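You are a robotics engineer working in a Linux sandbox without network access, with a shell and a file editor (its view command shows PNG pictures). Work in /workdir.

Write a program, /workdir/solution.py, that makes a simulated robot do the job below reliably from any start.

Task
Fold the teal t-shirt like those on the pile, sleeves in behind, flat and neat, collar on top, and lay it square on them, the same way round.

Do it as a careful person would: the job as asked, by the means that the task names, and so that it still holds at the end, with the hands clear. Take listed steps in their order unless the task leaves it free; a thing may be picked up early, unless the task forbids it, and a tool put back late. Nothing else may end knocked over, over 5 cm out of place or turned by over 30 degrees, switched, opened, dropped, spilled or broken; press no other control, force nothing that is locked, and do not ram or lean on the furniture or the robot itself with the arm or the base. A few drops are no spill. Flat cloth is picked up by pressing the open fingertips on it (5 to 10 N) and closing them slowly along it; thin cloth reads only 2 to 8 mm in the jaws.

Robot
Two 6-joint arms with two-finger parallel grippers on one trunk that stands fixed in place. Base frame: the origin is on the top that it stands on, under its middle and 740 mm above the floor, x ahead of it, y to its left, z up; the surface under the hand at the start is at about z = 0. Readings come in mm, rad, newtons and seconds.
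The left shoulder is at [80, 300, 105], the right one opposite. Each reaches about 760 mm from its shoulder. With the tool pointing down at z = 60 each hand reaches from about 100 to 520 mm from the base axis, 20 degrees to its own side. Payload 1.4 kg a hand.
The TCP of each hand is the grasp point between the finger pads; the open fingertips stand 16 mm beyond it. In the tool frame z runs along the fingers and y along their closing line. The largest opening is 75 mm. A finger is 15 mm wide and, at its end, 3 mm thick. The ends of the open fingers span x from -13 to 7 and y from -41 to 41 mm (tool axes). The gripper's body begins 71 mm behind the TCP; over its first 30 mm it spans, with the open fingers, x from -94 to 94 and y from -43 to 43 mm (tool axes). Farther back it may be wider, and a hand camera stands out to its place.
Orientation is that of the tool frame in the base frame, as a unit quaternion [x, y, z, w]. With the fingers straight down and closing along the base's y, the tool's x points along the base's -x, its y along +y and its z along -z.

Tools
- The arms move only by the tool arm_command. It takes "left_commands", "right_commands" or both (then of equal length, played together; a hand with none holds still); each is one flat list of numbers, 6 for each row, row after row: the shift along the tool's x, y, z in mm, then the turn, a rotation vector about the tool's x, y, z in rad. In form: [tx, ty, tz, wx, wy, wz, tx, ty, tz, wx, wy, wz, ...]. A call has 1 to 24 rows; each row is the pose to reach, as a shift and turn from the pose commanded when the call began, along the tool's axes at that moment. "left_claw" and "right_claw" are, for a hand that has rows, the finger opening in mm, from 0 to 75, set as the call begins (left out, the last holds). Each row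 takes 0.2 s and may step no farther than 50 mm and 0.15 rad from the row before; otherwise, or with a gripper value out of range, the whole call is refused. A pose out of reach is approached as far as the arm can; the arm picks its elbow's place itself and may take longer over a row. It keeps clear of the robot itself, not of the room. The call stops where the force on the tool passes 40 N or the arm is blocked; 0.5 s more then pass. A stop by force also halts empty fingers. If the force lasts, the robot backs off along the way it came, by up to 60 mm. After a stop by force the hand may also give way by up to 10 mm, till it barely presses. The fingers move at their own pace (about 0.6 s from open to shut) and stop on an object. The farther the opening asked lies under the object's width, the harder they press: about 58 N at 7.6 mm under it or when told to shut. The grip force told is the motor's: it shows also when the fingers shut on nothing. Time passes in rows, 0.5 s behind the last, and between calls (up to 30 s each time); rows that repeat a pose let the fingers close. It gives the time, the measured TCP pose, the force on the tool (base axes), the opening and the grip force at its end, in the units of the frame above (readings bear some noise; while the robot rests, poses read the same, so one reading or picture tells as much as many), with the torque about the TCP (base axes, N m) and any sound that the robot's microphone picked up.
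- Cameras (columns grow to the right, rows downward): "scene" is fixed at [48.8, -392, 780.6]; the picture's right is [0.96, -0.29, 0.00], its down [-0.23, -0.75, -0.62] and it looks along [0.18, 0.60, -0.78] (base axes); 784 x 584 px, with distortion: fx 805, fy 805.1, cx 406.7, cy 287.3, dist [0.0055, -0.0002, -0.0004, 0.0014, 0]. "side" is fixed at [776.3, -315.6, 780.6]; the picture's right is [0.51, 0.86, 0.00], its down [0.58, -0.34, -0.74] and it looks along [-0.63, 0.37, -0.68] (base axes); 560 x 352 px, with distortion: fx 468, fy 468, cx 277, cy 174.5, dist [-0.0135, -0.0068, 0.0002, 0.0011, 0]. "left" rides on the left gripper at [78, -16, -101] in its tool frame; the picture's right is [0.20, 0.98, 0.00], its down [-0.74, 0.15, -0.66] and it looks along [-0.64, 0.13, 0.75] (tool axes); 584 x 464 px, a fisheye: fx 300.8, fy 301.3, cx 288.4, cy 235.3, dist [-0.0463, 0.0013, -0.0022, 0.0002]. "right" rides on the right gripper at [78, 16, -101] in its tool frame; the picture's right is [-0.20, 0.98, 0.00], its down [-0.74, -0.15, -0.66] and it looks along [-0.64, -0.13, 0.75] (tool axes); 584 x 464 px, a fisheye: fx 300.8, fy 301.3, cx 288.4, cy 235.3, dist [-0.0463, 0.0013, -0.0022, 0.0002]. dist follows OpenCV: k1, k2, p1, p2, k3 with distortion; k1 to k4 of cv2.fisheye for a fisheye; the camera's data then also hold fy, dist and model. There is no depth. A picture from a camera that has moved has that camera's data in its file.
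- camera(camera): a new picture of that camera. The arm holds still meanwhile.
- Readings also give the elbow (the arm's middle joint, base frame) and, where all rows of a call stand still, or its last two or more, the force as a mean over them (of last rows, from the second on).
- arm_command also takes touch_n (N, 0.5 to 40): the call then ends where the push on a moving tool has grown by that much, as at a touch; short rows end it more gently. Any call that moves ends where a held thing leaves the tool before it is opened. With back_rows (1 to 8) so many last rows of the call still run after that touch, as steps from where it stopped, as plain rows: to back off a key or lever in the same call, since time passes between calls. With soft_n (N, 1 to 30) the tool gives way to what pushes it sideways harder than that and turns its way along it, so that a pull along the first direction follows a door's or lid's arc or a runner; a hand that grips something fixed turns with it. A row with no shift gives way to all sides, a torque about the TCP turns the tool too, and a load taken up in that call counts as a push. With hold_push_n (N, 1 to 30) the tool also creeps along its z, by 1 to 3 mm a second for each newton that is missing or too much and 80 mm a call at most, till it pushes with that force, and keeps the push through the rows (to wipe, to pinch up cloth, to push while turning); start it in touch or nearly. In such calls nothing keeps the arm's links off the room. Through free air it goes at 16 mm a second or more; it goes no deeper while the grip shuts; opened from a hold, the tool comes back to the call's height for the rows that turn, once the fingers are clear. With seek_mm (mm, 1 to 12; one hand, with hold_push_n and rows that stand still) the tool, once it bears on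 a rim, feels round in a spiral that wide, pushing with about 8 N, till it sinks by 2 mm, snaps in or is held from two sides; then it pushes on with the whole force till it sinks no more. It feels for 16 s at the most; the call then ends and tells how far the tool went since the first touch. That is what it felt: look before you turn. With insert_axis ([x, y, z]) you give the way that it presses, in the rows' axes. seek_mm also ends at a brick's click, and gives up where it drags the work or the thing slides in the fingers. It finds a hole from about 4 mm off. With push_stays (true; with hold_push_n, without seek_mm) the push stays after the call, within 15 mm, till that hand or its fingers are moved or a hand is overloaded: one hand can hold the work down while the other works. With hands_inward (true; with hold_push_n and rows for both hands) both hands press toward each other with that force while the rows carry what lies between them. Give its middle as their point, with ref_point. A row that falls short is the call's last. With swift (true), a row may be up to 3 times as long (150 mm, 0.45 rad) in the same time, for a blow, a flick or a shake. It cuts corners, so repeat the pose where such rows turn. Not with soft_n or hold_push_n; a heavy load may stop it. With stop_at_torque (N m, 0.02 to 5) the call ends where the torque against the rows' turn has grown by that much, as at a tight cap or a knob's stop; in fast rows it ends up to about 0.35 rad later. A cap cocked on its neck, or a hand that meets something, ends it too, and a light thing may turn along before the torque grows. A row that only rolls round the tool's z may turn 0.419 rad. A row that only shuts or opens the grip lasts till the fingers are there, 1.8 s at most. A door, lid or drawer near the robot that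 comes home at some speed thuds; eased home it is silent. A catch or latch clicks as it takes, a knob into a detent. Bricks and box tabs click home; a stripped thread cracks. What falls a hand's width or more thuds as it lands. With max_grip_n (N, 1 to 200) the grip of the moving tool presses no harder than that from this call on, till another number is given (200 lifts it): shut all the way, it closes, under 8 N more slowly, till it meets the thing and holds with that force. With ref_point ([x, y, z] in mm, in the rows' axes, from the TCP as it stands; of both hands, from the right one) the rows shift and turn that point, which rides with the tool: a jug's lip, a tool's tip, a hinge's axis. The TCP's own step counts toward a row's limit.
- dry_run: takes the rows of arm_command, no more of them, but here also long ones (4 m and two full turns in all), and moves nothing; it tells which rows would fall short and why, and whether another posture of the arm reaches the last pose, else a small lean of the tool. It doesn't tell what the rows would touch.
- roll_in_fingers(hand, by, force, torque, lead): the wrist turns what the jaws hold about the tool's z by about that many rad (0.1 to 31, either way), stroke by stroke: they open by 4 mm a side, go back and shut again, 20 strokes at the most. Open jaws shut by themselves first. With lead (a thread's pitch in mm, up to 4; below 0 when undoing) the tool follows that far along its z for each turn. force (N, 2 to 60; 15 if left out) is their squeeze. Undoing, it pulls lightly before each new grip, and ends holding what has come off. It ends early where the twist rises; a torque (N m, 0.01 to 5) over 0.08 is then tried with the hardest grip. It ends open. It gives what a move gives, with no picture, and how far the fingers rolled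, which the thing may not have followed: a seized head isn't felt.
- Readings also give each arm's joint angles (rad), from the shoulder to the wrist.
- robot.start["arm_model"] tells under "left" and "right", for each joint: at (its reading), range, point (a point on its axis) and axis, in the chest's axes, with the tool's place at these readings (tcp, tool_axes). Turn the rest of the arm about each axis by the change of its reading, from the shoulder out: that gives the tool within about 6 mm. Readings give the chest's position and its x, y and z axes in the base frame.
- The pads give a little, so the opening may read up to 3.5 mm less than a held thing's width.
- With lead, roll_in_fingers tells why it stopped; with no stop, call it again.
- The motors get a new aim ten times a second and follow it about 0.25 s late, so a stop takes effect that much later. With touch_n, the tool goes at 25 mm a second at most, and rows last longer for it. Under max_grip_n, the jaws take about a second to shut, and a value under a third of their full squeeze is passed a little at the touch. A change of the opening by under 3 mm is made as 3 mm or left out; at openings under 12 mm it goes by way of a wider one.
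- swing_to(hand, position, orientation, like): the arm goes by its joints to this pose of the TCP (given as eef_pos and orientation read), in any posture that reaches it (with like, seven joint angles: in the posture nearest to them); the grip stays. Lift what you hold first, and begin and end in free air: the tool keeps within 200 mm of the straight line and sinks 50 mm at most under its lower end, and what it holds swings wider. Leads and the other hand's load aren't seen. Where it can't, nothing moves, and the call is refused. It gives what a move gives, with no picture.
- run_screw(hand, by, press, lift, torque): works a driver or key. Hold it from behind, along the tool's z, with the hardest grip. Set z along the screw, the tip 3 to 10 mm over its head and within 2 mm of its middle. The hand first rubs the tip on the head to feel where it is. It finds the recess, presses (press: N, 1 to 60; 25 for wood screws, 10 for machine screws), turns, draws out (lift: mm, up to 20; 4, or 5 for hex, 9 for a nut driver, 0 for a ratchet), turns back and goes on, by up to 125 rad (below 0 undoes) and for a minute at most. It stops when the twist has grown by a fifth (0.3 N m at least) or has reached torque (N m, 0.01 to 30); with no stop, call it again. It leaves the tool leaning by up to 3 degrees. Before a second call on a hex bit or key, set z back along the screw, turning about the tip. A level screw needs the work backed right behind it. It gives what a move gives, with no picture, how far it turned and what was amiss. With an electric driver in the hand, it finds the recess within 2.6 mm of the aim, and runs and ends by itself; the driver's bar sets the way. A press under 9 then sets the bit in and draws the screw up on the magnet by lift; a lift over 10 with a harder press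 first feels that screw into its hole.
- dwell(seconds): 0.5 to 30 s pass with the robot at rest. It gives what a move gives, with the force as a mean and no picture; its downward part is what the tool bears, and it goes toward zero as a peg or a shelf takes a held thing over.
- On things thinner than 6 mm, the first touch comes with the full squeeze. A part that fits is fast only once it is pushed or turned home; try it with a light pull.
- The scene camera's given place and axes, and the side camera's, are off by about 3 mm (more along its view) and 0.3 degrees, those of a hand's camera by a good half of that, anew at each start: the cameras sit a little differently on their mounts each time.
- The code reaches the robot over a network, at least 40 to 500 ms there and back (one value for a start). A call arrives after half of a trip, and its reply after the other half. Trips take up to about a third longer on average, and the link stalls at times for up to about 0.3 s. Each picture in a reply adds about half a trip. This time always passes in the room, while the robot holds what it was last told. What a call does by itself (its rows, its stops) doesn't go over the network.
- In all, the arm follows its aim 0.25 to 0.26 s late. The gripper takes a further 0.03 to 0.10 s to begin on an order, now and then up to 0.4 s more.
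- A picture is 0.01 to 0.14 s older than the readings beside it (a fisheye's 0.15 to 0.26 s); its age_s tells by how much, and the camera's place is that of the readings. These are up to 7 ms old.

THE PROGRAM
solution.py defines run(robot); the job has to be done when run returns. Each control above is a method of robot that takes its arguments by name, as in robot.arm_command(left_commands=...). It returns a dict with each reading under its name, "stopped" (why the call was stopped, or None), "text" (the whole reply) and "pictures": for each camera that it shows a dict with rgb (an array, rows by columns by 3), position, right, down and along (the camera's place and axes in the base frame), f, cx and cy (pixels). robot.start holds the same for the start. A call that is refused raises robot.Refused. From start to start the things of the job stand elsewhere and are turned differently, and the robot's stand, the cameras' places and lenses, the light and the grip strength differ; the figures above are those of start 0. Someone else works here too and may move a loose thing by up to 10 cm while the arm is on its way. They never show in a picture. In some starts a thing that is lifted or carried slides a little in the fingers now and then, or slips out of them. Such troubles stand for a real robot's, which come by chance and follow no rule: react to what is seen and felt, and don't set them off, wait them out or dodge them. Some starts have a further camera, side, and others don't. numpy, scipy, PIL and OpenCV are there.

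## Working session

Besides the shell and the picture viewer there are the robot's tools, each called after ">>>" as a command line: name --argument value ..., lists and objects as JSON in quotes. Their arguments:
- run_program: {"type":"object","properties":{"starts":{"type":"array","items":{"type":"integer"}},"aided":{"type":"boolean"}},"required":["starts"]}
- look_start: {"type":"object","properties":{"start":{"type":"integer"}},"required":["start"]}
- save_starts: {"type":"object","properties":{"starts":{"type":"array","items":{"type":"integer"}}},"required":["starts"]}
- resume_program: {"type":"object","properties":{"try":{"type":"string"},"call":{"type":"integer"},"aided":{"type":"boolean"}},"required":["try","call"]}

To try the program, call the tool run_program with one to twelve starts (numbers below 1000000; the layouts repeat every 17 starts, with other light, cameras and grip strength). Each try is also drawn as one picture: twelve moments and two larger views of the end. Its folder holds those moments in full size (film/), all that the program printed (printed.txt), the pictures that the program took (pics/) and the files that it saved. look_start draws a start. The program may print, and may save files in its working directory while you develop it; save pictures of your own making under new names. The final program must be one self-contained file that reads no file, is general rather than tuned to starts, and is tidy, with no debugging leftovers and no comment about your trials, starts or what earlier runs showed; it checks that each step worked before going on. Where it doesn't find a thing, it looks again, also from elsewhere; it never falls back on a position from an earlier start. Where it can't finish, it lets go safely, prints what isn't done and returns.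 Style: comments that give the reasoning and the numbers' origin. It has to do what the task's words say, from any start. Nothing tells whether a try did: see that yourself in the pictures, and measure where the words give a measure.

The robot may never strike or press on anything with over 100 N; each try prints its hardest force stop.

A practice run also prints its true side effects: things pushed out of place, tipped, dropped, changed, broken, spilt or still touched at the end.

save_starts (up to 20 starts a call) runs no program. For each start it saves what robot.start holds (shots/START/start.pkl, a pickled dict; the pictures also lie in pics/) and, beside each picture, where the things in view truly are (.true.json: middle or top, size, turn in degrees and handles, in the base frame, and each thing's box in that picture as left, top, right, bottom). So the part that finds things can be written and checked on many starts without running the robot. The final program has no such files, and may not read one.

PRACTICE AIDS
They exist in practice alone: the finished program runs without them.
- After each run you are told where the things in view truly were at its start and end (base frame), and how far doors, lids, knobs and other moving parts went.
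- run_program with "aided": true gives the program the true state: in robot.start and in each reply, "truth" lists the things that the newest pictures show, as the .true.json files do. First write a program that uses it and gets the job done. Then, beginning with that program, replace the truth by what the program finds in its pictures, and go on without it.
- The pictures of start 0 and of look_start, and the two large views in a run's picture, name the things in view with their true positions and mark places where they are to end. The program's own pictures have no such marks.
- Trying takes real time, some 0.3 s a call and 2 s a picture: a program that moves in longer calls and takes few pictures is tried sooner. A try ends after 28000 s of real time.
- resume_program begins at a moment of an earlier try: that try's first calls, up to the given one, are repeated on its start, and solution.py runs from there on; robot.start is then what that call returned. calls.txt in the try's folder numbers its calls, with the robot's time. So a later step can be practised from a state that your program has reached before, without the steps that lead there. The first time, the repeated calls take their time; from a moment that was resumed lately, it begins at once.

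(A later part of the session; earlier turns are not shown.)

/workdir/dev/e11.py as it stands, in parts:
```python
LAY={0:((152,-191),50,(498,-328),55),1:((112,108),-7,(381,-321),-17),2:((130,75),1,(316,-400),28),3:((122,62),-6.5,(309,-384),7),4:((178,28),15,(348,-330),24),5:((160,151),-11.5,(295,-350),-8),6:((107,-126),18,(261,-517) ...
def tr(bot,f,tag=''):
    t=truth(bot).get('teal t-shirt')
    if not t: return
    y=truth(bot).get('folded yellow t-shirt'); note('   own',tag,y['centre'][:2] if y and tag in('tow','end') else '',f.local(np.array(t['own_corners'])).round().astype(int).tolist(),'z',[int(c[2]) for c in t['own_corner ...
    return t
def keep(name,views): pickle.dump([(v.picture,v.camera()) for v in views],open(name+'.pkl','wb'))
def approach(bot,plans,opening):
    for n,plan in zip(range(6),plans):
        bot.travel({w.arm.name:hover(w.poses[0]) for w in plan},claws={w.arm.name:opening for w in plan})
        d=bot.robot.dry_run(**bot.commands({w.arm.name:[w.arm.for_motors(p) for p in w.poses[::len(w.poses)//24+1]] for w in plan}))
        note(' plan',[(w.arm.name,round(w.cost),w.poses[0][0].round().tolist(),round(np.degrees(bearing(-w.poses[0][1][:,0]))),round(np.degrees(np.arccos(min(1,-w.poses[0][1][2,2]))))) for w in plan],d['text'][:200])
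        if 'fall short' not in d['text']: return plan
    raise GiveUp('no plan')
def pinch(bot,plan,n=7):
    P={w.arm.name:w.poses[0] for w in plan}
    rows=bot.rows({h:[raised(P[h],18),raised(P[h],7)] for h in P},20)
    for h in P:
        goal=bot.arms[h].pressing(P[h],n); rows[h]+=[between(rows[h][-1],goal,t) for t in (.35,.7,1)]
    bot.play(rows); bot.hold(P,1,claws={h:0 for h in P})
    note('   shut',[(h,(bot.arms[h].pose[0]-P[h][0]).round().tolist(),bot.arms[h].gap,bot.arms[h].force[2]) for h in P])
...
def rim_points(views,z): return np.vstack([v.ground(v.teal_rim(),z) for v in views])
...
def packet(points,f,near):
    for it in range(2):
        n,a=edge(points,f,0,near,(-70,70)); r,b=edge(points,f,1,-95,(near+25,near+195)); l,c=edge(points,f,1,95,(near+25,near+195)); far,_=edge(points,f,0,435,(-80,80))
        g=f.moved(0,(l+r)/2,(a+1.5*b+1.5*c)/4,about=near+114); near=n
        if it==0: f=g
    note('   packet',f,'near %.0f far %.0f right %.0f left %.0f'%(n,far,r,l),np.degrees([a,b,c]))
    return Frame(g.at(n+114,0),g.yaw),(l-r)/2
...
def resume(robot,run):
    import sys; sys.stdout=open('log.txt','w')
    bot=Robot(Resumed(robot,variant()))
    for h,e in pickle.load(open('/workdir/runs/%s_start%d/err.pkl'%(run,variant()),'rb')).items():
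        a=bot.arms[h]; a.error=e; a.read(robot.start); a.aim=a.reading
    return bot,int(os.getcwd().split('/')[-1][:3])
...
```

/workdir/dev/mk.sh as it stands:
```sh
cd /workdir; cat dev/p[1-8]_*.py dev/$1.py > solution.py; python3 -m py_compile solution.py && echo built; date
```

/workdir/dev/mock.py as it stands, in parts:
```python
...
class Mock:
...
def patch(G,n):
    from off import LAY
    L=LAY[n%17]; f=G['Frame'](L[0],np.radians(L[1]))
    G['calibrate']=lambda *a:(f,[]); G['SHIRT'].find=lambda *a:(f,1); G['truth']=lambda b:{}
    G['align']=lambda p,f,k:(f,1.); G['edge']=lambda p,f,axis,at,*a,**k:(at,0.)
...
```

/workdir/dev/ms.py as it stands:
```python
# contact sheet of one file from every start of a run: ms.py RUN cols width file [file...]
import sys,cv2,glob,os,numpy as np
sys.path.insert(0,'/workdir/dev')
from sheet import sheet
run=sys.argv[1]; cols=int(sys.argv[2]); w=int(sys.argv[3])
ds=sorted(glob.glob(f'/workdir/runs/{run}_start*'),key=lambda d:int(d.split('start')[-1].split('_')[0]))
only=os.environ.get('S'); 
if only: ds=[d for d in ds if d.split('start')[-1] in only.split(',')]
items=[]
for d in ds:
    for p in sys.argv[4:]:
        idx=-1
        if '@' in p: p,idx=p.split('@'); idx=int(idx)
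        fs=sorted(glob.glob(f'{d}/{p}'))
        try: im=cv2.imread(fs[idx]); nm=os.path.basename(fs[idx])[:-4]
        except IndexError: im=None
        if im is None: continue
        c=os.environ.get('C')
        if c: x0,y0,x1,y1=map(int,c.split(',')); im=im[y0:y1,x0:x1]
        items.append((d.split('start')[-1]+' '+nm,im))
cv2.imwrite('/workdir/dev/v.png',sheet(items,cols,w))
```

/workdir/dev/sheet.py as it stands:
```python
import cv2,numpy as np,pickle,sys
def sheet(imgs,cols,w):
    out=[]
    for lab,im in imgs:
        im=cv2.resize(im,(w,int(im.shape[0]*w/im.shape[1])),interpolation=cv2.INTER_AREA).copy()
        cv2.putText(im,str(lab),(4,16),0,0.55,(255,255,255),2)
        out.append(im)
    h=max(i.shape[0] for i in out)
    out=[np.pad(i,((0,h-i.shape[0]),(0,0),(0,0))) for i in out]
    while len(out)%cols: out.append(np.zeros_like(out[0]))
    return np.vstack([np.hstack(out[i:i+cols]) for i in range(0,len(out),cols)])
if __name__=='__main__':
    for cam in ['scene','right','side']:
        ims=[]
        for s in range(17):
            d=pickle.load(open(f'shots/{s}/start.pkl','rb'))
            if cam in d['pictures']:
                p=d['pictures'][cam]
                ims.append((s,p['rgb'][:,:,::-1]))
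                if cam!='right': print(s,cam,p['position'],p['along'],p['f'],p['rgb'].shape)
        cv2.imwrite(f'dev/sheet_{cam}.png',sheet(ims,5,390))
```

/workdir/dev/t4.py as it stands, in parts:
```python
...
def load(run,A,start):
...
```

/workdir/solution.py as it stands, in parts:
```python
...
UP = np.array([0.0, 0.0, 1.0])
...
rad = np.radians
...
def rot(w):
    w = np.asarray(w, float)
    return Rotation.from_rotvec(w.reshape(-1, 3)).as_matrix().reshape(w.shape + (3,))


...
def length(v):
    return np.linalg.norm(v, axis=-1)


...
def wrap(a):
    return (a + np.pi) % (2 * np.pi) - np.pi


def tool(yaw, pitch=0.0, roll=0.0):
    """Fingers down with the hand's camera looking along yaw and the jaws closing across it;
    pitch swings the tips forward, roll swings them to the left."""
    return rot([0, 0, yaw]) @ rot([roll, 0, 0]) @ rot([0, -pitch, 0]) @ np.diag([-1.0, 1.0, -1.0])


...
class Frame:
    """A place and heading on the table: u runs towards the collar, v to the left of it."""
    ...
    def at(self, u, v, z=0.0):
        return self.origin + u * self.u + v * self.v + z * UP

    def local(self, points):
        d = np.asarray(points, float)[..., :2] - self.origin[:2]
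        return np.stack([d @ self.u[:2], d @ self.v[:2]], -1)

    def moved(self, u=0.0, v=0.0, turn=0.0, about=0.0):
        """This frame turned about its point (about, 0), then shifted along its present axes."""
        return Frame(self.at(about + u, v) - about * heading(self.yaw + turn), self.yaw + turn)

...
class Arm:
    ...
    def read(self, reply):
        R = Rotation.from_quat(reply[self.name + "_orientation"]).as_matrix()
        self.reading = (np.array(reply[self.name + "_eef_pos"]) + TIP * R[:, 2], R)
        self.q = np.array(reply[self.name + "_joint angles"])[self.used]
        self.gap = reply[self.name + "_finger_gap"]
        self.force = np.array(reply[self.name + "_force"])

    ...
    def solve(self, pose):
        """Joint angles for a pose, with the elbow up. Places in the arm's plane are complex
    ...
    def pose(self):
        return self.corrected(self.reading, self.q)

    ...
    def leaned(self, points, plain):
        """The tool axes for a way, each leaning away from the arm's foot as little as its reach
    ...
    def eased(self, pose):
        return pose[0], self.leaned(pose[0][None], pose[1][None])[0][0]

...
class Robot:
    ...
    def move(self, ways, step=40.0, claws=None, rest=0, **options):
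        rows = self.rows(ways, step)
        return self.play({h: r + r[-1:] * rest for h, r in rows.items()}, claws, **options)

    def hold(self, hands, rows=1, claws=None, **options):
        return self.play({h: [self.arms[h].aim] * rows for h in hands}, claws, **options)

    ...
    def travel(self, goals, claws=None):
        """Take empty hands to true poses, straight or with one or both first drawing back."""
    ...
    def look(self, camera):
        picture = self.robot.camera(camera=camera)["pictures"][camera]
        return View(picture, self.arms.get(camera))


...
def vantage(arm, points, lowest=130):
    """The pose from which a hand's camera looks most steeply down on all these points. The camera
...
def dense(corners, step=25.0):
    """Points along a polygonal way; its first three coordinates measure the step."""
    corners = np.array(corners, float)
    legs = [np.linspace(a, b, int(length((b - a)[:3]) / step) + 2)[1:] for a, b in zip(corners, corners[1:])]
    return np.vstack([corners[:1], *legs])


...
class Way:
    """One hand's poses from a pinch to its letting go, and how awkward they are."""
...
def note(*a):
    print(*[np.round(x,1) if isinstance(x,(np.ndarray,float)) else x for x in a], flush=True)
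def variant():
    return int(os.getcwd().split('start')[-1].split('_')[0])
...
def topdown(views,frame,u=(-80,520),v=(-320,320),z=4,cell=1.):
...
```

View /workdir/dev/v.png

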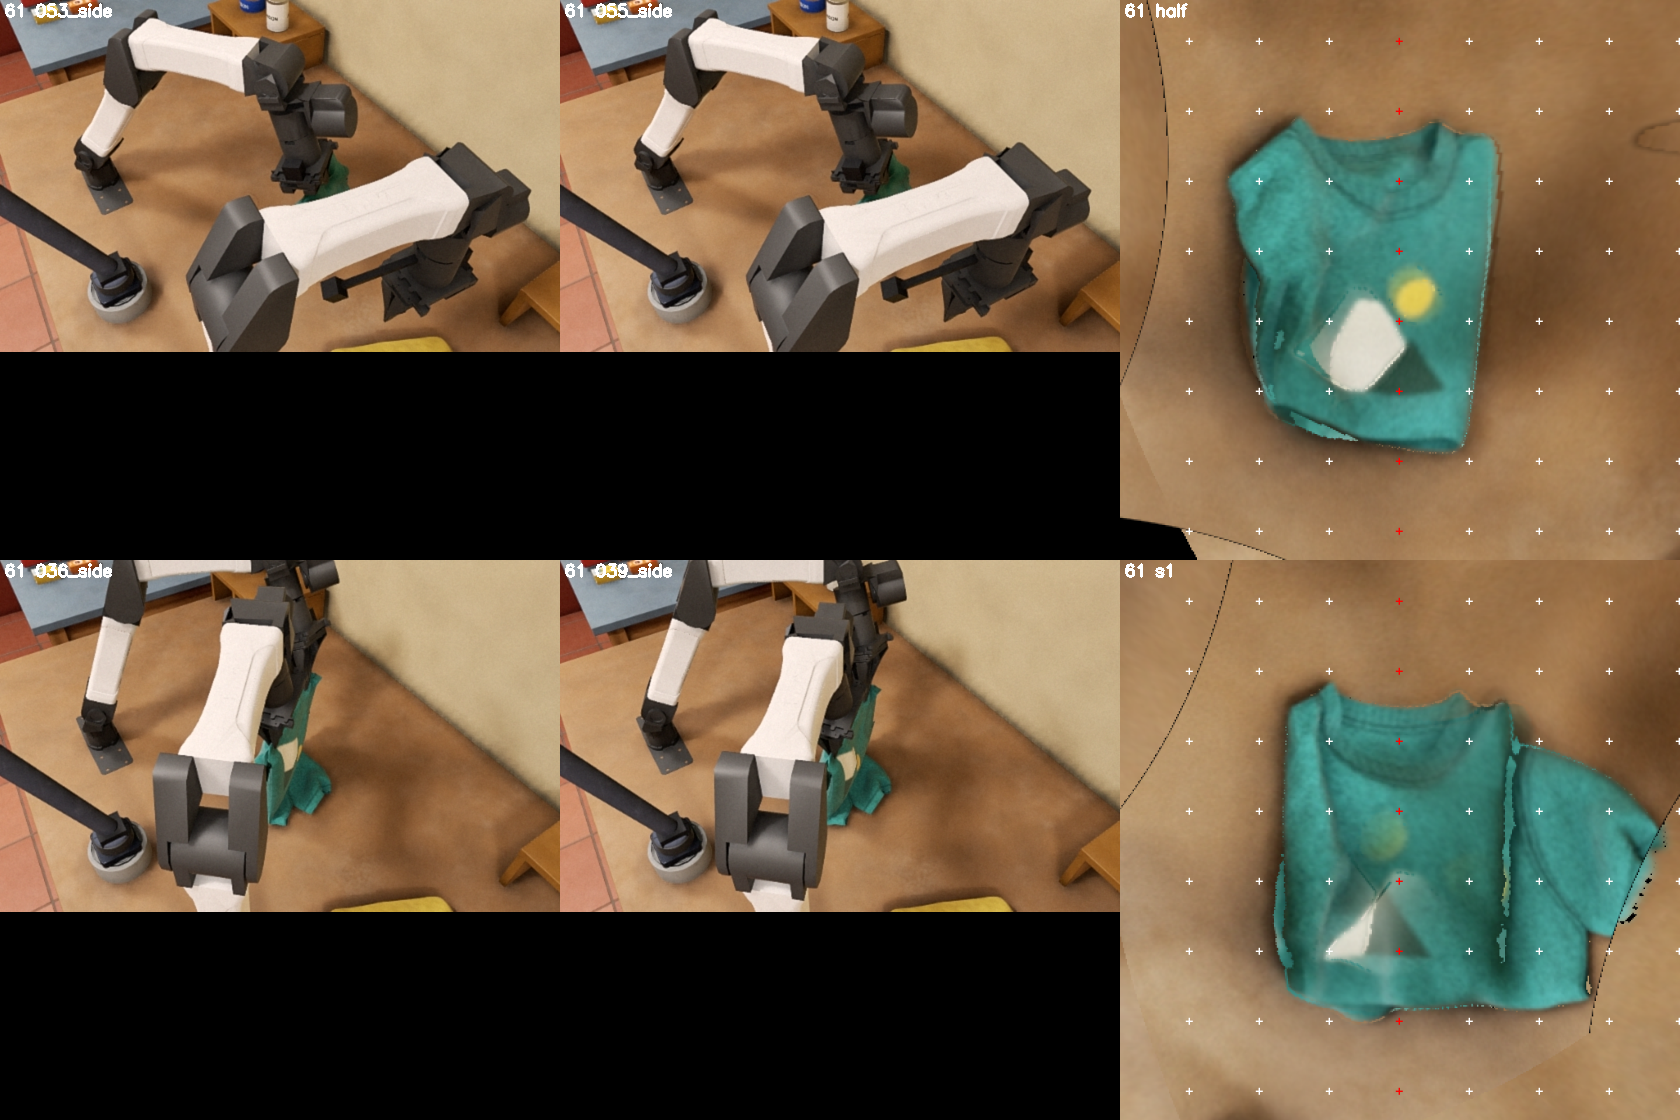

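```bash
cd /workdir; for s in 38 41 44; do echo == $s; cut -c1-230 runs/012_start$s/log.txt; done; sed -n '/^def look_at/,/^def run/p' dev/e10.py; grep -n STAGE dev/e10.py | head -2; S=38,41,44 python3 dev/ms.py 012 4 460 a0.png a1.png half.png end.png
```

```text
== 38
variant 2
(175, 26, 15.5 deg) 7.4
side
 plan [('right', 15, [241.0, -26.0, 3.0], 14, 10), ('left', 32, [567.0, 54.0, 3.0], 14, 36)] every row is in reach
   shut [('right', [1.0, -2.0, 0.0], 4.2, np.float64(6.5)), ('left', [2.0, -5.0, 4.0], 3.4, np.float64(8.4))]
   down [('right', [1.0, 2.0, 2.0], 4.2), ('left', [0.0, 1.0, 7.0], 3.0)] 27.3
  seen (181, 12, 14.5 deg) 1.0
   own   [[2, 170], [9, 25], [328, 57], [349, 253]] z [2, 1, 1, 2] neck [432  16] top 25.0 open 0.7
  edge -61.9 -1.4
side
 plan [('right', 4, [213.0, 91.0, 3.0], 16, 0), ('left', 19, [534.0, 184.0, 3.0], 16, 20)] every row is in reach
   shut [('right', [-1.0, -0.0, 0.0], 4.6, np.float64(8.2)), ('left', [0.0, -5.0, 1.0], 3.8, np.float64(8.0))]
   down [('right', [0.0, -3.0, -0.0], 4.6), ('left', [3.0, -6.0, 3.0], 3.8)] 54.3
cut short: None ['left hand out of reach, approached as far as the arm can: row 3 (row 3: the arm would meet the other arm; short by 10.0 mm and 0.0 rad)', 'right hand out of reach, approached as far as the arm can: row 3 (row 3: 
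  seen (181, 1, 16.7 deg) 1.0
   own   [[13, -9], [5, -50], [341, 67], [360, -55]] z [2, 2, 1, 5] neck [434   2] top 25.0 open 0.5
  edge 81.6 -0.3
half
 plan [('left', 18, [365.0, 117.0, 5.0], -73, 28), ('right', 18, [402.0, -4.0, 5.0], 107, 20)] every row is in reach
   shut [('left', [1.0, -3.0, 4.0], 6.8, np.float64(8.6)), ('right', [-3.0, -3.0, -2.0], 4.9, np.float64(6.5))]
   down [('left', [1.0, -0.0, 6.0], 6.8), ('right', [3.0, 4.0, 2.0], 4.9)] 83.3
   own half  [[405, 11], [395, -74], [363, 47], [384, -56]] z [5, 5, 10, 13] neck [431  16] top 32.0 open 0.3
   packet (37, -155, 34.1 deg) near 205 far 430 right -95 left 95 [ 0.8 -4.8  4.4]
tow phi 75.0 hitch 12.9 348.1
 plan [('right', 2, [325.0, -48.0, 10.0], 34, 0)] every row is in reach
   shut [('right', [-3.0, -1.0, -3.0], 4.9, np.float64(5.1))]
   own tow [348.0, -330.0] [[150, 195], [104, 113], [108, 231], [123, 141]] z [5, 13, 9, 57] neck [168 188] top 103.0 open 0.2
   own tow [348.0, -330.0] [[119, 115], [91, 72], [75, 144], [88, 54]] z [23, 43, 13, 66] neck [128 100] top 107.0 open 0.2
   own tow [351.0, -341.0] [[89, 28], [61, -23], [45, 53], [65, -55]] z [46, 43, 51, 60] neck [109   8] top 84.0 open 0.3
   end [-1.  4.  1.] 4.6
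   own end [351.0, -341.0] [[90, 29], [61, -23], [45, 54], [64, -54]] z [46, 43, 51, 58] neck [110   8] top 79.0 open 0.3
   packet (41, -450, 22.6 deg) near 223 far 432 right -97 left 98 [-1.  -1.1  0.8]
RESULT [8.3 7. ] -1.8 194.7 122.8
== 41
variant 2
(227, -110, 57.8 deg) 8.2
side
 plan [('right', 3, [311.0, -104.0, 3.0], 56, 10), ('left', 5, [499.0, 174.0, 3.0], 56, 0)] every row is in reach
   shut [('right', [-2.0, 1.0, 3.0], 4.5, np.float64(9.9)), ('left', [-3.0, 2.0, -5.0], 3.1, np.float64(5.6))]
   down [('right', [0.0, 2.0, 4.0], 4.5), ('left', [-0.0, -1.0, -0.0], 3.1)] 26.8
  seen (242, -121, 56.2 deg) 0.8
   own   [[3, 161], [9, 21], [336, 69], [348, 251]] z [5, 2, 1, 3] neck [429   5] top 22.0 open 0.7
  edge -67.7 -0.8
side
 plan [('right', 4, [213.0, -42.0, 3.0], 58, 0), ('left', 11, [391.0, 242.0, 3.0], 58, 0)] every row is in reach
   shut [('right', [-0.0, 2.0, 4.0], 4.2, np.float64(9.1)), ('left', [-0.0, -0.0, -4.0], 3.8, np.float64(4.9))]
   down [('right', [2.0, 2.0, 3.0], 4.2), ('left', [3.0, -4.0, -2.0], 3.8)] 52.6
  seen (258, -133, 58.7 deg) 0.7
   own   [[7, 8], [0, -50], [336, -59], [347, -40]] z [2, 2, 11, 15] neck [428   6] top 29.0 open 0.5
  edge 83.4 0.2
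half
 plan [('left', 37, [313.0, 81.0, 5.0], -42, 28), ('right', 57, [423.0, 11.0, 5.0], -12, 20)] every row is in reach
   shut [('left', [6.0, 7.0, 1.0], 6.3, np.float64(9.7)), ('right', [-16.0, -6.0, 2.0], 3.5, np.float64(9.5))]
   down [('left', [7.0, -1.0, 17.0], 5.2), ('right', [3.0, 15.0, -5.0], 3.5)] 84.8
   own half  [[394, -3], [377, -91], [422, -38], [384, -15]] z [2, 2, 3, 12] neck [412  63] top 42.0 open 0.3
   packet (146, -278, 55.6 deg) near 222 far 432 right -115 left 115 [2.4 0.5 5.4]
tow phi 40.0 hitch 23.1 456.5
 plan [('right', 4, [358.0, -156.0, 10.0], 8, 10)] every row is in reach
   shut [('right', [-2.0, 1.0, -6.0], 0.0, np.float64(4.6))]
   own tow [424.0, -303.0] [[322, 151], [273, 75], [334, 108], [307, 143]] z [2, 2, 3, 12] neck [363 205] top 42.0 open 0.3
   own tow [424.0, -303.0] [[322, 151], [273, 75], [334, 108], [307, 143]] z [2, 2, 3, 12] neck [363 205] top 42.0 open 0.3
   own tow [424.0, -303.0] [[322, 151], [273, 75], [334, 108], [307, 143]] z [2, 2, 3, 12] neck [363 205] top 42.0 open 0.3
   end [-1.  0.  0.] 0.0
   own end [424.0, -303.0] [[322, 151], [273, 75], [334, 108], [307, 143]] z [2, 2, 3, 12] neck [363 205] top 42.0 open 0.3
   packet (332, -618, 74.0 deg) near 215 far 435 right -95 left 95 [0. 0. 0.]
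RESULT [-0. -0.] 0.0 190.0 119.3
== 44
variant 2
(111, -15, 11.4 deg) 7.1
side
 plan [('right', 8, [173.0, -72.0, 3.0], 10, 0), ('left', 28, [503.0, -15.0, 3.0], 10, 36)] every row is in reach
   shut [('right', [-0.0, -0.0, 1.0], 3.9, np.float64(7.7)), ('left', [0.0, -3.0, -1.0], 3.6, np.float64(7.5))]
   down [('right', [1.0, 3.0, 1.0], 3.9), ('left', [-1.0, 1.0, 3.0], 3.6)] 23.5
  seen (113, -34, 10.6 deg) 1.0
   own   [[-4, 164], [7, 9], [350, 76], [344, 250]] z [2, 2, 1, 3] neck [425  27] top 27.0 open 0.7
  edge -63.7 -0.6
side
 plan [('right', 6, [150.0, 42.0, 3.0], 12, 0), ('left', 18, [477.0, 113.0, 3.0], 12, 10)] every row is in reach
   shut [('right', [0.0, 2.0, 3.0], 3.3, np.float64(7.2)), ('left', [-1.0, -3.0, -3.0], 4.2, np.float64(6.8))]
   down [('right', [-0.0, -4.0, 3.0], 3.3), ('left', [-0.0, -2.0, -0.0], 3.6)] 50.4
  seen (116, -61, 14.2 deg) 0.7
   own   [[5, 12], [0, -60], [341, -63], [339, -18]] z [2, 2, 20, 10] neck [426  15] top 33.0 open 0.5
  edge 88.8 -0.2
half
 plan [('left', 10, [303.0, 58.0, 5.0], -76, 20), ('right', 18, [338.0, -80.0, 5.0], 104, 20)] every row is in reach
   shut [('left', [-1.0, -0.0, 0.0], 6.3, np.float64(8.0)), ('right', [1.0, -1.0, -0.0], 6.3, np.float64(7.8))]
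   down [('left', [1.0, 1.0, 2.0], 5.4), ('right', [2.0, 2.0, 2.0], 6.0)] 79.5
   own half  [[336, 18], [322, -70], [358, -45], [364, -29]] z [1, 1, 36, 2] neck [411  21] top 46.0 open 0.3
   packet (52, -152, 35.8 deg) near 201 far 410 right -103 left 100 [-1.5 -3.6  3.8]
tow phi 103.0 hitch 32.5 398.7
 plan [('right', 3, [369.0, -23.0, 10.0], 36, 10)] every row is in reach
   shut [('right', [-2.0, 7.0, 2.0], 7.2, np.float64(6.4))]
   own tow [287.0, -400.0] [[12, 203], [58, 128], [39, 166], [50, 165]] z [2, 65, 75, 37] neck [ 79 220] top 117.0 open 0.2
   own tow [287.0, -400.0] [[29, 114], [49, 24], [41, 64], [55, 72]] z [2, 63, 78, 48] neck [ 94 106] top 119.0 open 0.2
   own tow [277.0, -418.0] [[68, 73], [37, -76], [43, -56], [53, -14]] z [45, 42, 62, 43] neck [105   8] top 94.0 open 0.3
   end [3. 6. 2.] 7.2
   own end [277.0, -418.0] [[68, 73], [36, -75], [44, -51], [53, -14]] z [45, 43, 67, 43] neck [107   9] top 89.0 open 0.3
   packet (13, -217, -32.0 deg) near 224 far 419 right -101 left 100 [-2.1 -5.8  0.9]
RESULT [9.2 8.3] -6.4 201.4 122.8
def look_at(bot,f,u,spread,tag,keepf,z=9):
    views=survey(bot,f,u,spread); P=rim_points(views,z); keep(tag,views)
    f,share=align(P,f,keepf); note('  seen',f,share); tr(bot,f)
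    cv2.imwrite(tag+'.png',topdown(views,f,(u-280,u+280),(-280,280),10)); return f,P
def run(robot):
84:STAGE={7:(325,0,52),4:(310,30,32),10:(320,40,35)}
99:        S=STAGE[n%17]; g=Frame(S[:2],rad(S[2])).moved(-315,50 if k!=2 else 0); near=210
```

View /workdir/dev/v.png

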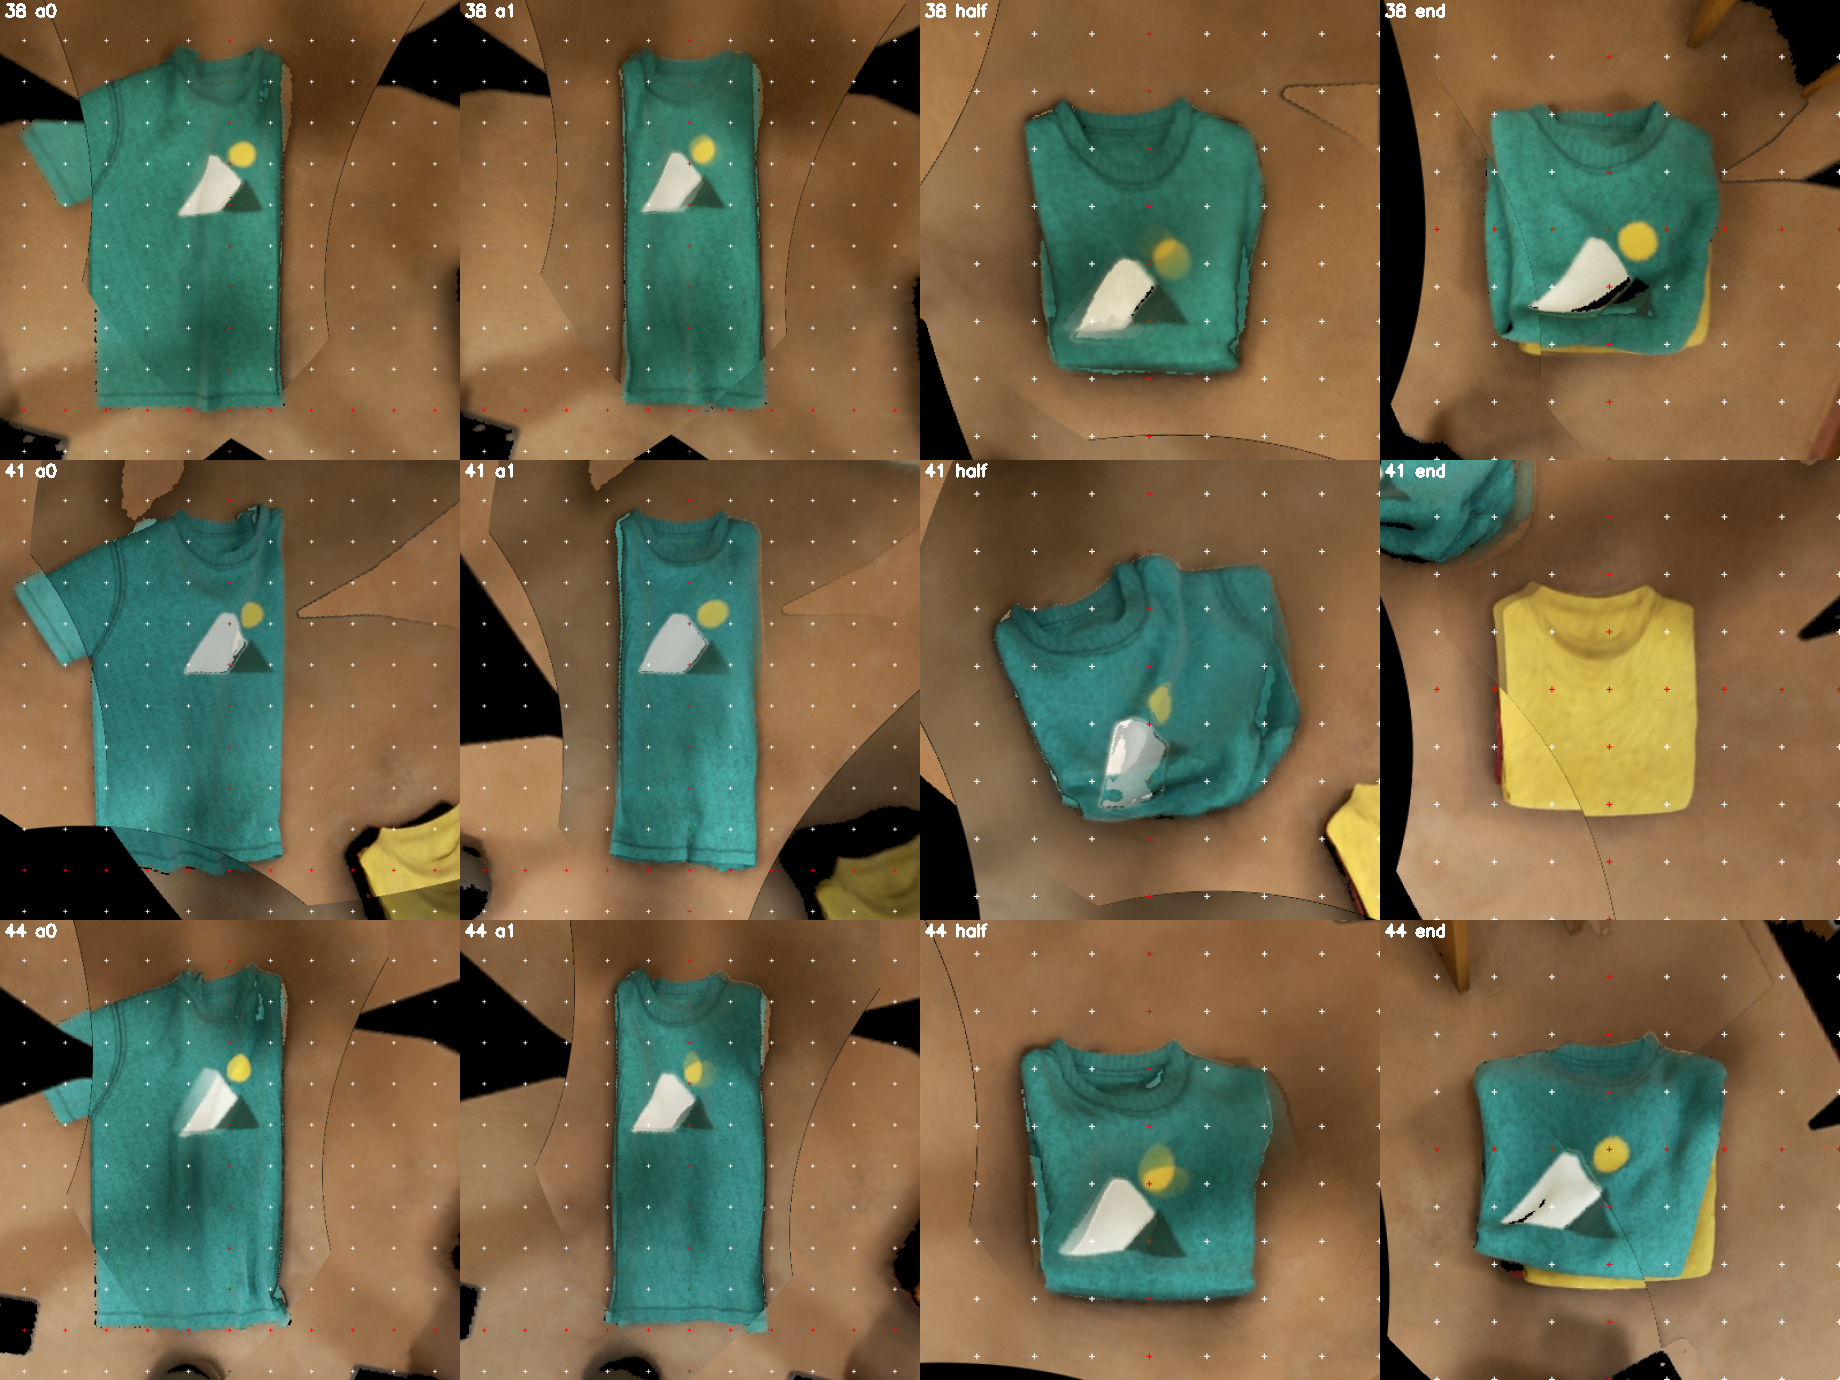

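```bash
cd /workdir; sed -n 30,52p runs/012_start38/calls.txt | tr '\n' ';'; echo;  sed -n 30,52p runs/012_start44/calls.txt | tr '\n' ';'; cat dev/off.py; cat dev/mock.py; python3 - <<'E'
import pickle,numpy as np
s=pickle.load(open('/workdir/shots/0/start.pkl','rb'))
print(np.degrees(s['arm_model']['right']['range']).round())
for n in (38,44): print(pickle.load(open('/workdir/runs/012_start%d/g.pkl'%n,'rb')))
E
```

```text
30 64.2 s arm_command;31 64.3 s camera;32 68.2 s arm_command;33 68.4 s dry_run;34 70.5 s arm_command;35 76.2 s arm_command;36 81.8 s arm_command;37 83.3 s arm_command;38 85.0 s arm_command;39 86.3 s arm_command;40 90.5 s arm_command;41 90.7 s camera;42 94.1 s arm_command;43 94.2 s camera;44 97.8 s arm_command;45 98.0 s dry_run;46 99.9 s arm_command;47 105.6 s arm_command;48 107.9 s arm_command;49 110.6 s arm_command;50 110.8 s camera;51 113.2 s arm_command;52 113.4 s camera;
30 60.6 s arm_command;31 60.8 s camera;32 64.5 s arm_command;33 64.8 s dry_run;34 66.6 s arm_command;35 72.3 s arm_command;36 77.9 s arm_command;37 79.5 s arm_command;38 85.2 s arm_command;39 86.5 s arm_command;40 90.9 s arm_command;41 91.0 s camera;42 93.8 s arm_command;43 93.9 s camera;44 97.3 s arm_command;45 97.5 s dry_run;46 99.6 s arm_command;47 105.2 s arm_command;48 107.9 s arm_command;49 111.4 s arm_command;50 111.5 s camera;51 113.3 s arm_command;52 113.5 s camera;# offline helper: loads the library and a saved start
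import pickle,glob,sys,numpy as np,time
G={}
def lib():
    src=''.join(open(f).read() for f in sorted(glob.glob('/workdir/dev/p[1-8]_*.py')))
    exec(compile(src,'lib','exec'),G); return G
class Fake:
    def __init__(s,n): s.start=pickle.load(open(f'/workdir/shots/{n}/start.pkl','rb'))
LAY={0:((152,-191),50,(498,-328),55),1:((112,108),-7,(381,-321),-17),2:((130,75),1,(316,-400),28),3:((122,62),-6.5,(309,-384),7),4:((178,28),15,(348,-330),24),5:((160,151),-11.5,(295,-350),-8),6:((107,-126),18,(261,-517),-26),7:((226,-108),57,(423,-302),74),8:((165,82),2,(352,-386),22),9:((156,14),18,(365,-392),-10),10:((108,-17),11.5,(287,-400),-28),11:((160,0),17,(299,-408),14),12:((151,-200),56,(421,-280),66),13:((161,-45),40,(475,-335),77),14:((174,164),-20,(318,-377),-8),15:((159,132),-19,(271,-352),25),16:((156,22),-12,(338,-437),5)}
# kinematic stand-in for the robot: plays a solution without physics, to catch errors and reach problems
import sys,os,pickle,numpy as np,json
from scipy.spatial.transform import Rotation as Ro
class Mock:
    class Refused(Exception): pass
    def __init__(s,n,G):
        s.start=pickle.load(open(f'/workdir/shots/{n%17}/start.pkl','rb')); s.G=G; s.clock=0; s.n=0
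        s.arms={h:G['Arm'](h,s.start) for h in ('left','right')}; s.st={k:v for k,v in s.start.items() if k not in('pictures','arm_model')}
    def arm_command(s,**k):
        text=''; n=0
        for h,a in s.arms.items():
            rows=k.get(h+'_commands')
            if not rows: continue
            rows=np.reshape(rows,(-1,6)); assert 1<=len(rows)<=24; n=len(rows)
            d=np.diff(np.vstack([np.zeros(6),rows]),axis=0)
            assert np.linalg.norm(d[:,:3],axis=1).max()<=50,('step',h,np.linalg.norm(d[:,:3],axis=1).max())
            Rs=[np.eye(3)]+[Ro.from_rotvec(r[3:]).as_matrix() for r in rows]
            assert max(np.linalg.norm(Ro.from_matrix(x.T@y).as_rotvec()) for x,y in zip(Rs,Rs[1:]))<=.15,('turn',h)
            p=np.array(s.st[h+'_eef_pos']); R=Ro.from_quat(s.st[h+'_orientation']).as_matrix(); q=a.q
            for r,Q in zip(rows,Rs[1:]):
                P=p+R@r[:3]; Q=R@Q; q=a.solve((P+16*Q[:,2],Q)); miss=np.linalg.norm(a.forward(np.clip(q,a.limits[:,0],a.limits[:,1]))[0]-P-16*Q[:,2])
                if miss>3: print('MOCK: out of reach',h,P.round(),round(float(miss)),np.degrees(q).round(),[f.name+str(f.lineno) for f in __import__('traceback').extract_stack()[1:-1]],file=sys.stderr); break
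            s.st[h+'_eef_pos']=list(P); s.st[h+'_orientation']=list(Ro.from_matrix(Q).as_quat()); full=np.zeros(7); full[a.used]=q; s.st[h+'_joint angles']=list(full)
            if h+'_claw' in k: s.st[h+'_finger_gap']=k[h+'_claw'] or 4.0
            a.read(s.st)
        s.clock+=n*.2+.7; s.n+=1
        return dict(s.st,stopped=None,text=text,clock=s.clock)
    def camera(s,camera): s.clock+=.1; return dict(pictures={camera:s.start['pictures'][camera]})
    def dry_run(s,**k): return dict(text='',stopped=None)
def patch(G,n):
    from off import LAY
    L=LAY[n%17]; f=G['Frame'](L[0],np.radians(L[1]))
    G['calibrate']=lambda *a:(f,[]); G['SHIRT'].find=lambda *a:(f,1); G['truth']=lambda b:{}
    G['align']=lambda p,f,k:(f,1.); G['edge']=lambda p,f,axis,at,*a,**k:(at,0.)
if __name__=='__main__':
    src=open('/workdir/solution.py').read()
    for n in map(int,sys.argv[1:]):
        os.makedirs(f'/tmp/m_start{n}',exist_ok=True); os.chdir(f'/tmp/m_start{n}')
        G={}; exec(compile(src,'solution.py','exec'),G); m=Mock(n,G); patch(G,n); G['run'](m); sys.stdout.flush(); sys.stdout=sys.__stdout__
        print(n,'clock',round(m.clock),'calls',m.n,[l for l in open('log.txt') if 'gave' in l] if os.path.exists('log.txt') else '')
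[[-148.  173.]
 [ -88.  118.]
 [   0.    0.]
 [   2.  175.]
 [ -88.   88.]
 [   2.  178.]
 [-118.  118.]]
(array([300.6654606,  23.5167631,   0.       ]), 0.5965745836622123, np.float64(94.89820606611684))
(array([307.55721202,  30.79732401,   0.        ]), 0.6200980458342555, np.float64(101.57001994985237))
```

```bash
cd /workdir; python3 - <<'E'
s=open('dev/e11.py').read()
s=s[:s.index('def run(robot)')]
s+='''
def final(bot,pile):
    a=bot.arms['right']; views=[]
    for side in (-1,1):
        bot.travel({'right':vantage(a,np.array([pile.at(x,y,52) for x,y in ((-125,-105),(125,105),(0,0),(125*side,-105*side),(125*side,0),(0,-105*side))]),150),'left':bot.arms['left'].park},claws={'right':0}); views.append(bot.look('right'))
    keep('end',views); tr(bot,pile,'end'); cv2.imwrite('end.png',topdown(views,pile,(-200,200),(-200,200),60))
    e,h=packet(rim_points(views,55),pile.moved(-329),215); note('RESULT',pile.local(e.origin),np.degrees(e.yaw-pile.yaw),2*h,bot.reply['clock'])
def carry(bot,g,pile,depth=20,opening=60,tilt=12,Z=275):
    a=bot.arms['right']; turn=wrap(pile.yaw-g.yaw); u0=-114+depth
    C=[np.r_[g.at(u0,0,10),0],np.r_[g.at(u0,0,35),0],np.r_[g.at(u0+30,0,130),0],np.r_[g.at(u0+90,0,220),0],np.r_[g.at(u0+90,0,Z),0],
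       np.r_[pile.at(115,0,Z),turn],np.r_[pile.at(112,0,250),turn],np.r_[pile.at(-85,0,72),turn],np.r_[pile.at(-103,0,60),turn]]
    W=dense(C,30); best=None
    for flip in (-1,1):
        R=rot(rad(tilt)*np.cross(g.u,UP))@tool(g.yaw+flip*np.pi/2)
        axes,lean,ok=a.leaned(W[:,:3],rot(W[:,3:]*UP)@R); q=a.solve((W[:,:3],axes))
        note('flip',flip,ok,np.degrees(lean[[0,-1]]),np.degrees(lean.max()),np.degrees(q[[0,-1],5]))
        if ok and (best is None or lean[0]<best[0]): best=lean[0],axes
    way=Way(a,W[:,:3],best[1],None,0); bot.travel({'left':bot.arms['left'].park})
    approach(bot,[[way]],opening); pinch(bot,[way],8)
    L=bot.arms['left']; i=1
    for c in (C[4],C[5],(C[6]+C[7])/2,C[-1]):
        j=int(np.argmin(length(W[:,:3]-c[:3])))+1; bot.move({'right':way.poses[i:j]},step=30); i=j
        [bot.look(c) for c in bot.fixed]; tr(bot,pile,'tow'); note('   at',(a.pose[0]-way.poses[j-1][0]).round(),a.gap)
    bot.hold(['right'],1,claws={'right':28}); p,R=way.poses[-1]; bot.move({'right':[(p-20*R[:,2],R),a.eased((p-50*R[:,2]+30*UP,R))]})
    final(bot,pile)
def run(robot):
    bot,k=resume(robot,'012'); n=variant(); L=LAY[n%17]; pile=Frame(L[2],rad(L[3]))
    o,y,h=pickle.load(open('/workdir/runs/012_start%d/g.pkl'%n,'rb')); carry(bot,Frame(o,y),pile)
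'''
open('dev/e13.py','w').write(s)
E
sh dev/mk.sh e13; mkdir -p /tmp/013_start38; cd /workdir/dev; python3 - <<'E'
import os,sys,pickle,numpy as np
from mock import *
src=open('/workdir/solution.py').read()
for n in (38,44):
    os.makedirs(f'/tmp/013_start{n}',exist_ok=True); os.chdir(f'/tmp/013_start{n}')
    G={}; exec(compile(src,'solution.py','exec'),G); m=Mock(n,G); patch(G,n); m.start['clock']=0; G['run'](m); sys.stdout.flush(); sys.stdout=sys.__stdout__
    print(open('log.txt').read(),m.clock)
E
```

```text
built
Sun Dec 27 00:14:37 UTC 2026Traceback (most recent call last):
  File "<stdin>", line 6, in <module>
  File "/workdir/dev/mock.py", line 31, in patch
    from off import LAY
ModuleNotFoundError: No module named 'off'
```

```bash
cd /workdir/dev; cat > rmock.py <<'E'
import os,sys,pickle,numpy as np
sys.path.insert(0,'/workdir/dev')
from mock import *
src=open('/workdir/solution.py').read()
for n in map(int,sys.argv[2:]):
    d=f'/tmp/{sys.argv[1]}_start{n}'; os.makedirs(d,exist_ok=True); os.chdir(d)
    G={}; exec(compile(src,'solution.py','exec'),G); m=Mock(n,G); patch(G,n); m.start['clock']=0; G['run'](m); sys.stdout.flush(); sys.stdout=sys.__stdout__
    print(open('log.txt').read(),m.clock)
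E
python3 rmock.py 016 38 44
```

```text
flip -1 True [0. 0.] 18.0 [109.2  30.9]
flip 1 False [0. 0.] 18.0 [ -55.3 -131.7]
 plan [('right', 0, [223.0, -29.0, 10.0], -56, 12)] 
   shut [('right', [-8.0, -18.0, -21.0], 4.0, np.float64(-0.4))]
   at [ 0. -0. -1.] 4.0
   at [-0. -0. -1.] 4.0
   at [-0.  0. -1.] 4.0
   at [-0.  0. -1.] 4.0
   packet (47, -464, 24.0 deg) near 215 far 435 right -95 left 95 [0. 0. 0.]
RESULT [0. 0.] 0.0 190.0 23.5
 23.600000000000005
flip -1 True [0. 0.] 18.0 [106.9  76.6]
flip 1 True [0. 0.] 24.0 [-57.7 -60.3]
 plan [('right', 0, [231.0, -24.0, 10.0], -54, 12)] 
   shut [('right', [-7.0, -15.0, -19.0], 4.0, np.float64(0.1))]
   at [ 0.  0. -0.] 4.0
   at [ 0. -0. -0.] 4.0
   at [ 0. -0. -0.] 4.0
   at [ 0. -0. -1.] 4.0
   packet (-3, -246, -28.0 deg) near 215 far 435 right -95 left 95 [0. 0. 0.]
RESULT [0. 0.] 0.0 190.0 23.7
 23.8
```

>>> resume_program --try "012_start38" --call 43 --aided true

```text
start 38: the program ran to its end; ended at 122 s after 23 calls; force stops 0; side effects: none; picture: runs/016_start38/film.png
truly, at the start (base frame, mm): teal t-shirt middle [402.0, 90.0, 2.0], its own corners (two of the hem, then the upper outer ends) [[134.0, 189.0, 2.0], [223.0, -132.0, 2.0], [579.0, -123.0, 3.0], [445.0, 363.0, 3.0]], the middle of its top edge [597.0, 143.0, 2.0], 100% lying open; folded yellow t-shirt middle [348.0, -330.0, 31.0], turned -66.0 degrees; folded red t-shirt middle [360.0, -333.0, 10.0], turned -69.0 degrees; button tin middle [670.0, -460.0, 146.0], turned -90.0 degrees; starch tin middle [670.0, 520.0, 159.0], turned -90.0 degrees; soap tin middle [670.0, 650.0, 139.0], turned -90.0 degrees
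truly, at the end (base frame, mm): teal t-shirt middle [327.0, -339.0, 56.0], its own corners (two of the hem, then the upper outer ends) [[414.0, -301.0, 56.0], [414.0, -333.0, 60.0], [368.0, -285.0, 52.0], [410.0, -374.0, 63.0]], the middle of its top edge [428.0, -301.0, 49.0], 26% lying open; folded yellow t-shirt middle [348.0, -330.0, 31.0], turned -66.0 degrees; folded red t-shirt middle [360.0, -333.0, 10.0], turned -69.0 degrees; button tin middle [670.0, -460.0, 146.0], turned -90.0 degrees; starch tin middle [670.0, 520.0, 159.0], turned -90.0 degrees
```

```bash
cd /workdir; cat runs/016_start38/log.txt; python3 dev/ms.py 016 3 620 'pics/*_scene.png@0' 'pics/*_scene.png@1' 'pics/*_side.png@0' 'pics/*_side.png@1' 'pics/*_side.png@2' end.png
```

```text
flip -1 True [0. 0.] 18.0 [109.2  30.9]
flip 1 False [0. 0.] 18.0 [ -55.3 -131.7]
 plan [('right', 0, [223.0, -29.0, 10.0], -56, 12)] every row is in reach
   shut [('right', [-0.0, -1.0, -2.0], 6.8, np.float64(8.3))]
   own tow [348.0, -330.0] [[126, 355], [110, 325], [110, 385], [127, 292]] z [90, 80, 134, 129] neck [148 353] top 291.0 open 0.1
   at [-0. -2. -6.] 6.1
   own tow [348.0, -330.0] [[146, -18], [122, -43], [135, 19], [134, -74]] z [97, 92, 137, 147] neck [164 -28] top 302.0 open 0.1
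   at [-1. -0. -2.] 5.3
   own tow [348.0, -330.0] [[96, -6], [84, -33], [72, 29], [68, -70]] z [49, 45, 51, 58] neck [120 -14] top 180.0 open 0.2
   at [ 1. -0.  0.] 5.3
   own tow [348.0, -330.0] [[72, 0], [58, -29], [35, 32], [37, -66]] z [58, 61, 53, 63] neck [85 -7] top 90.0 open 0.2
   at [4. 1. 1.] 5.3
   own end [348.0, -330.0] [[72, 0], [59, -30], [37, 33], [39, -65]] z [56, 60, 52, 63] neck [85 -6] top 79.0 open 0.3
   packet (41, -448, 20.8 deg) near 201 far 411 right -90 left 89 [ 2.6 -4.7  2.1]
RESULT [-13.9  -0.5] -3.5 178.4 121.5
```

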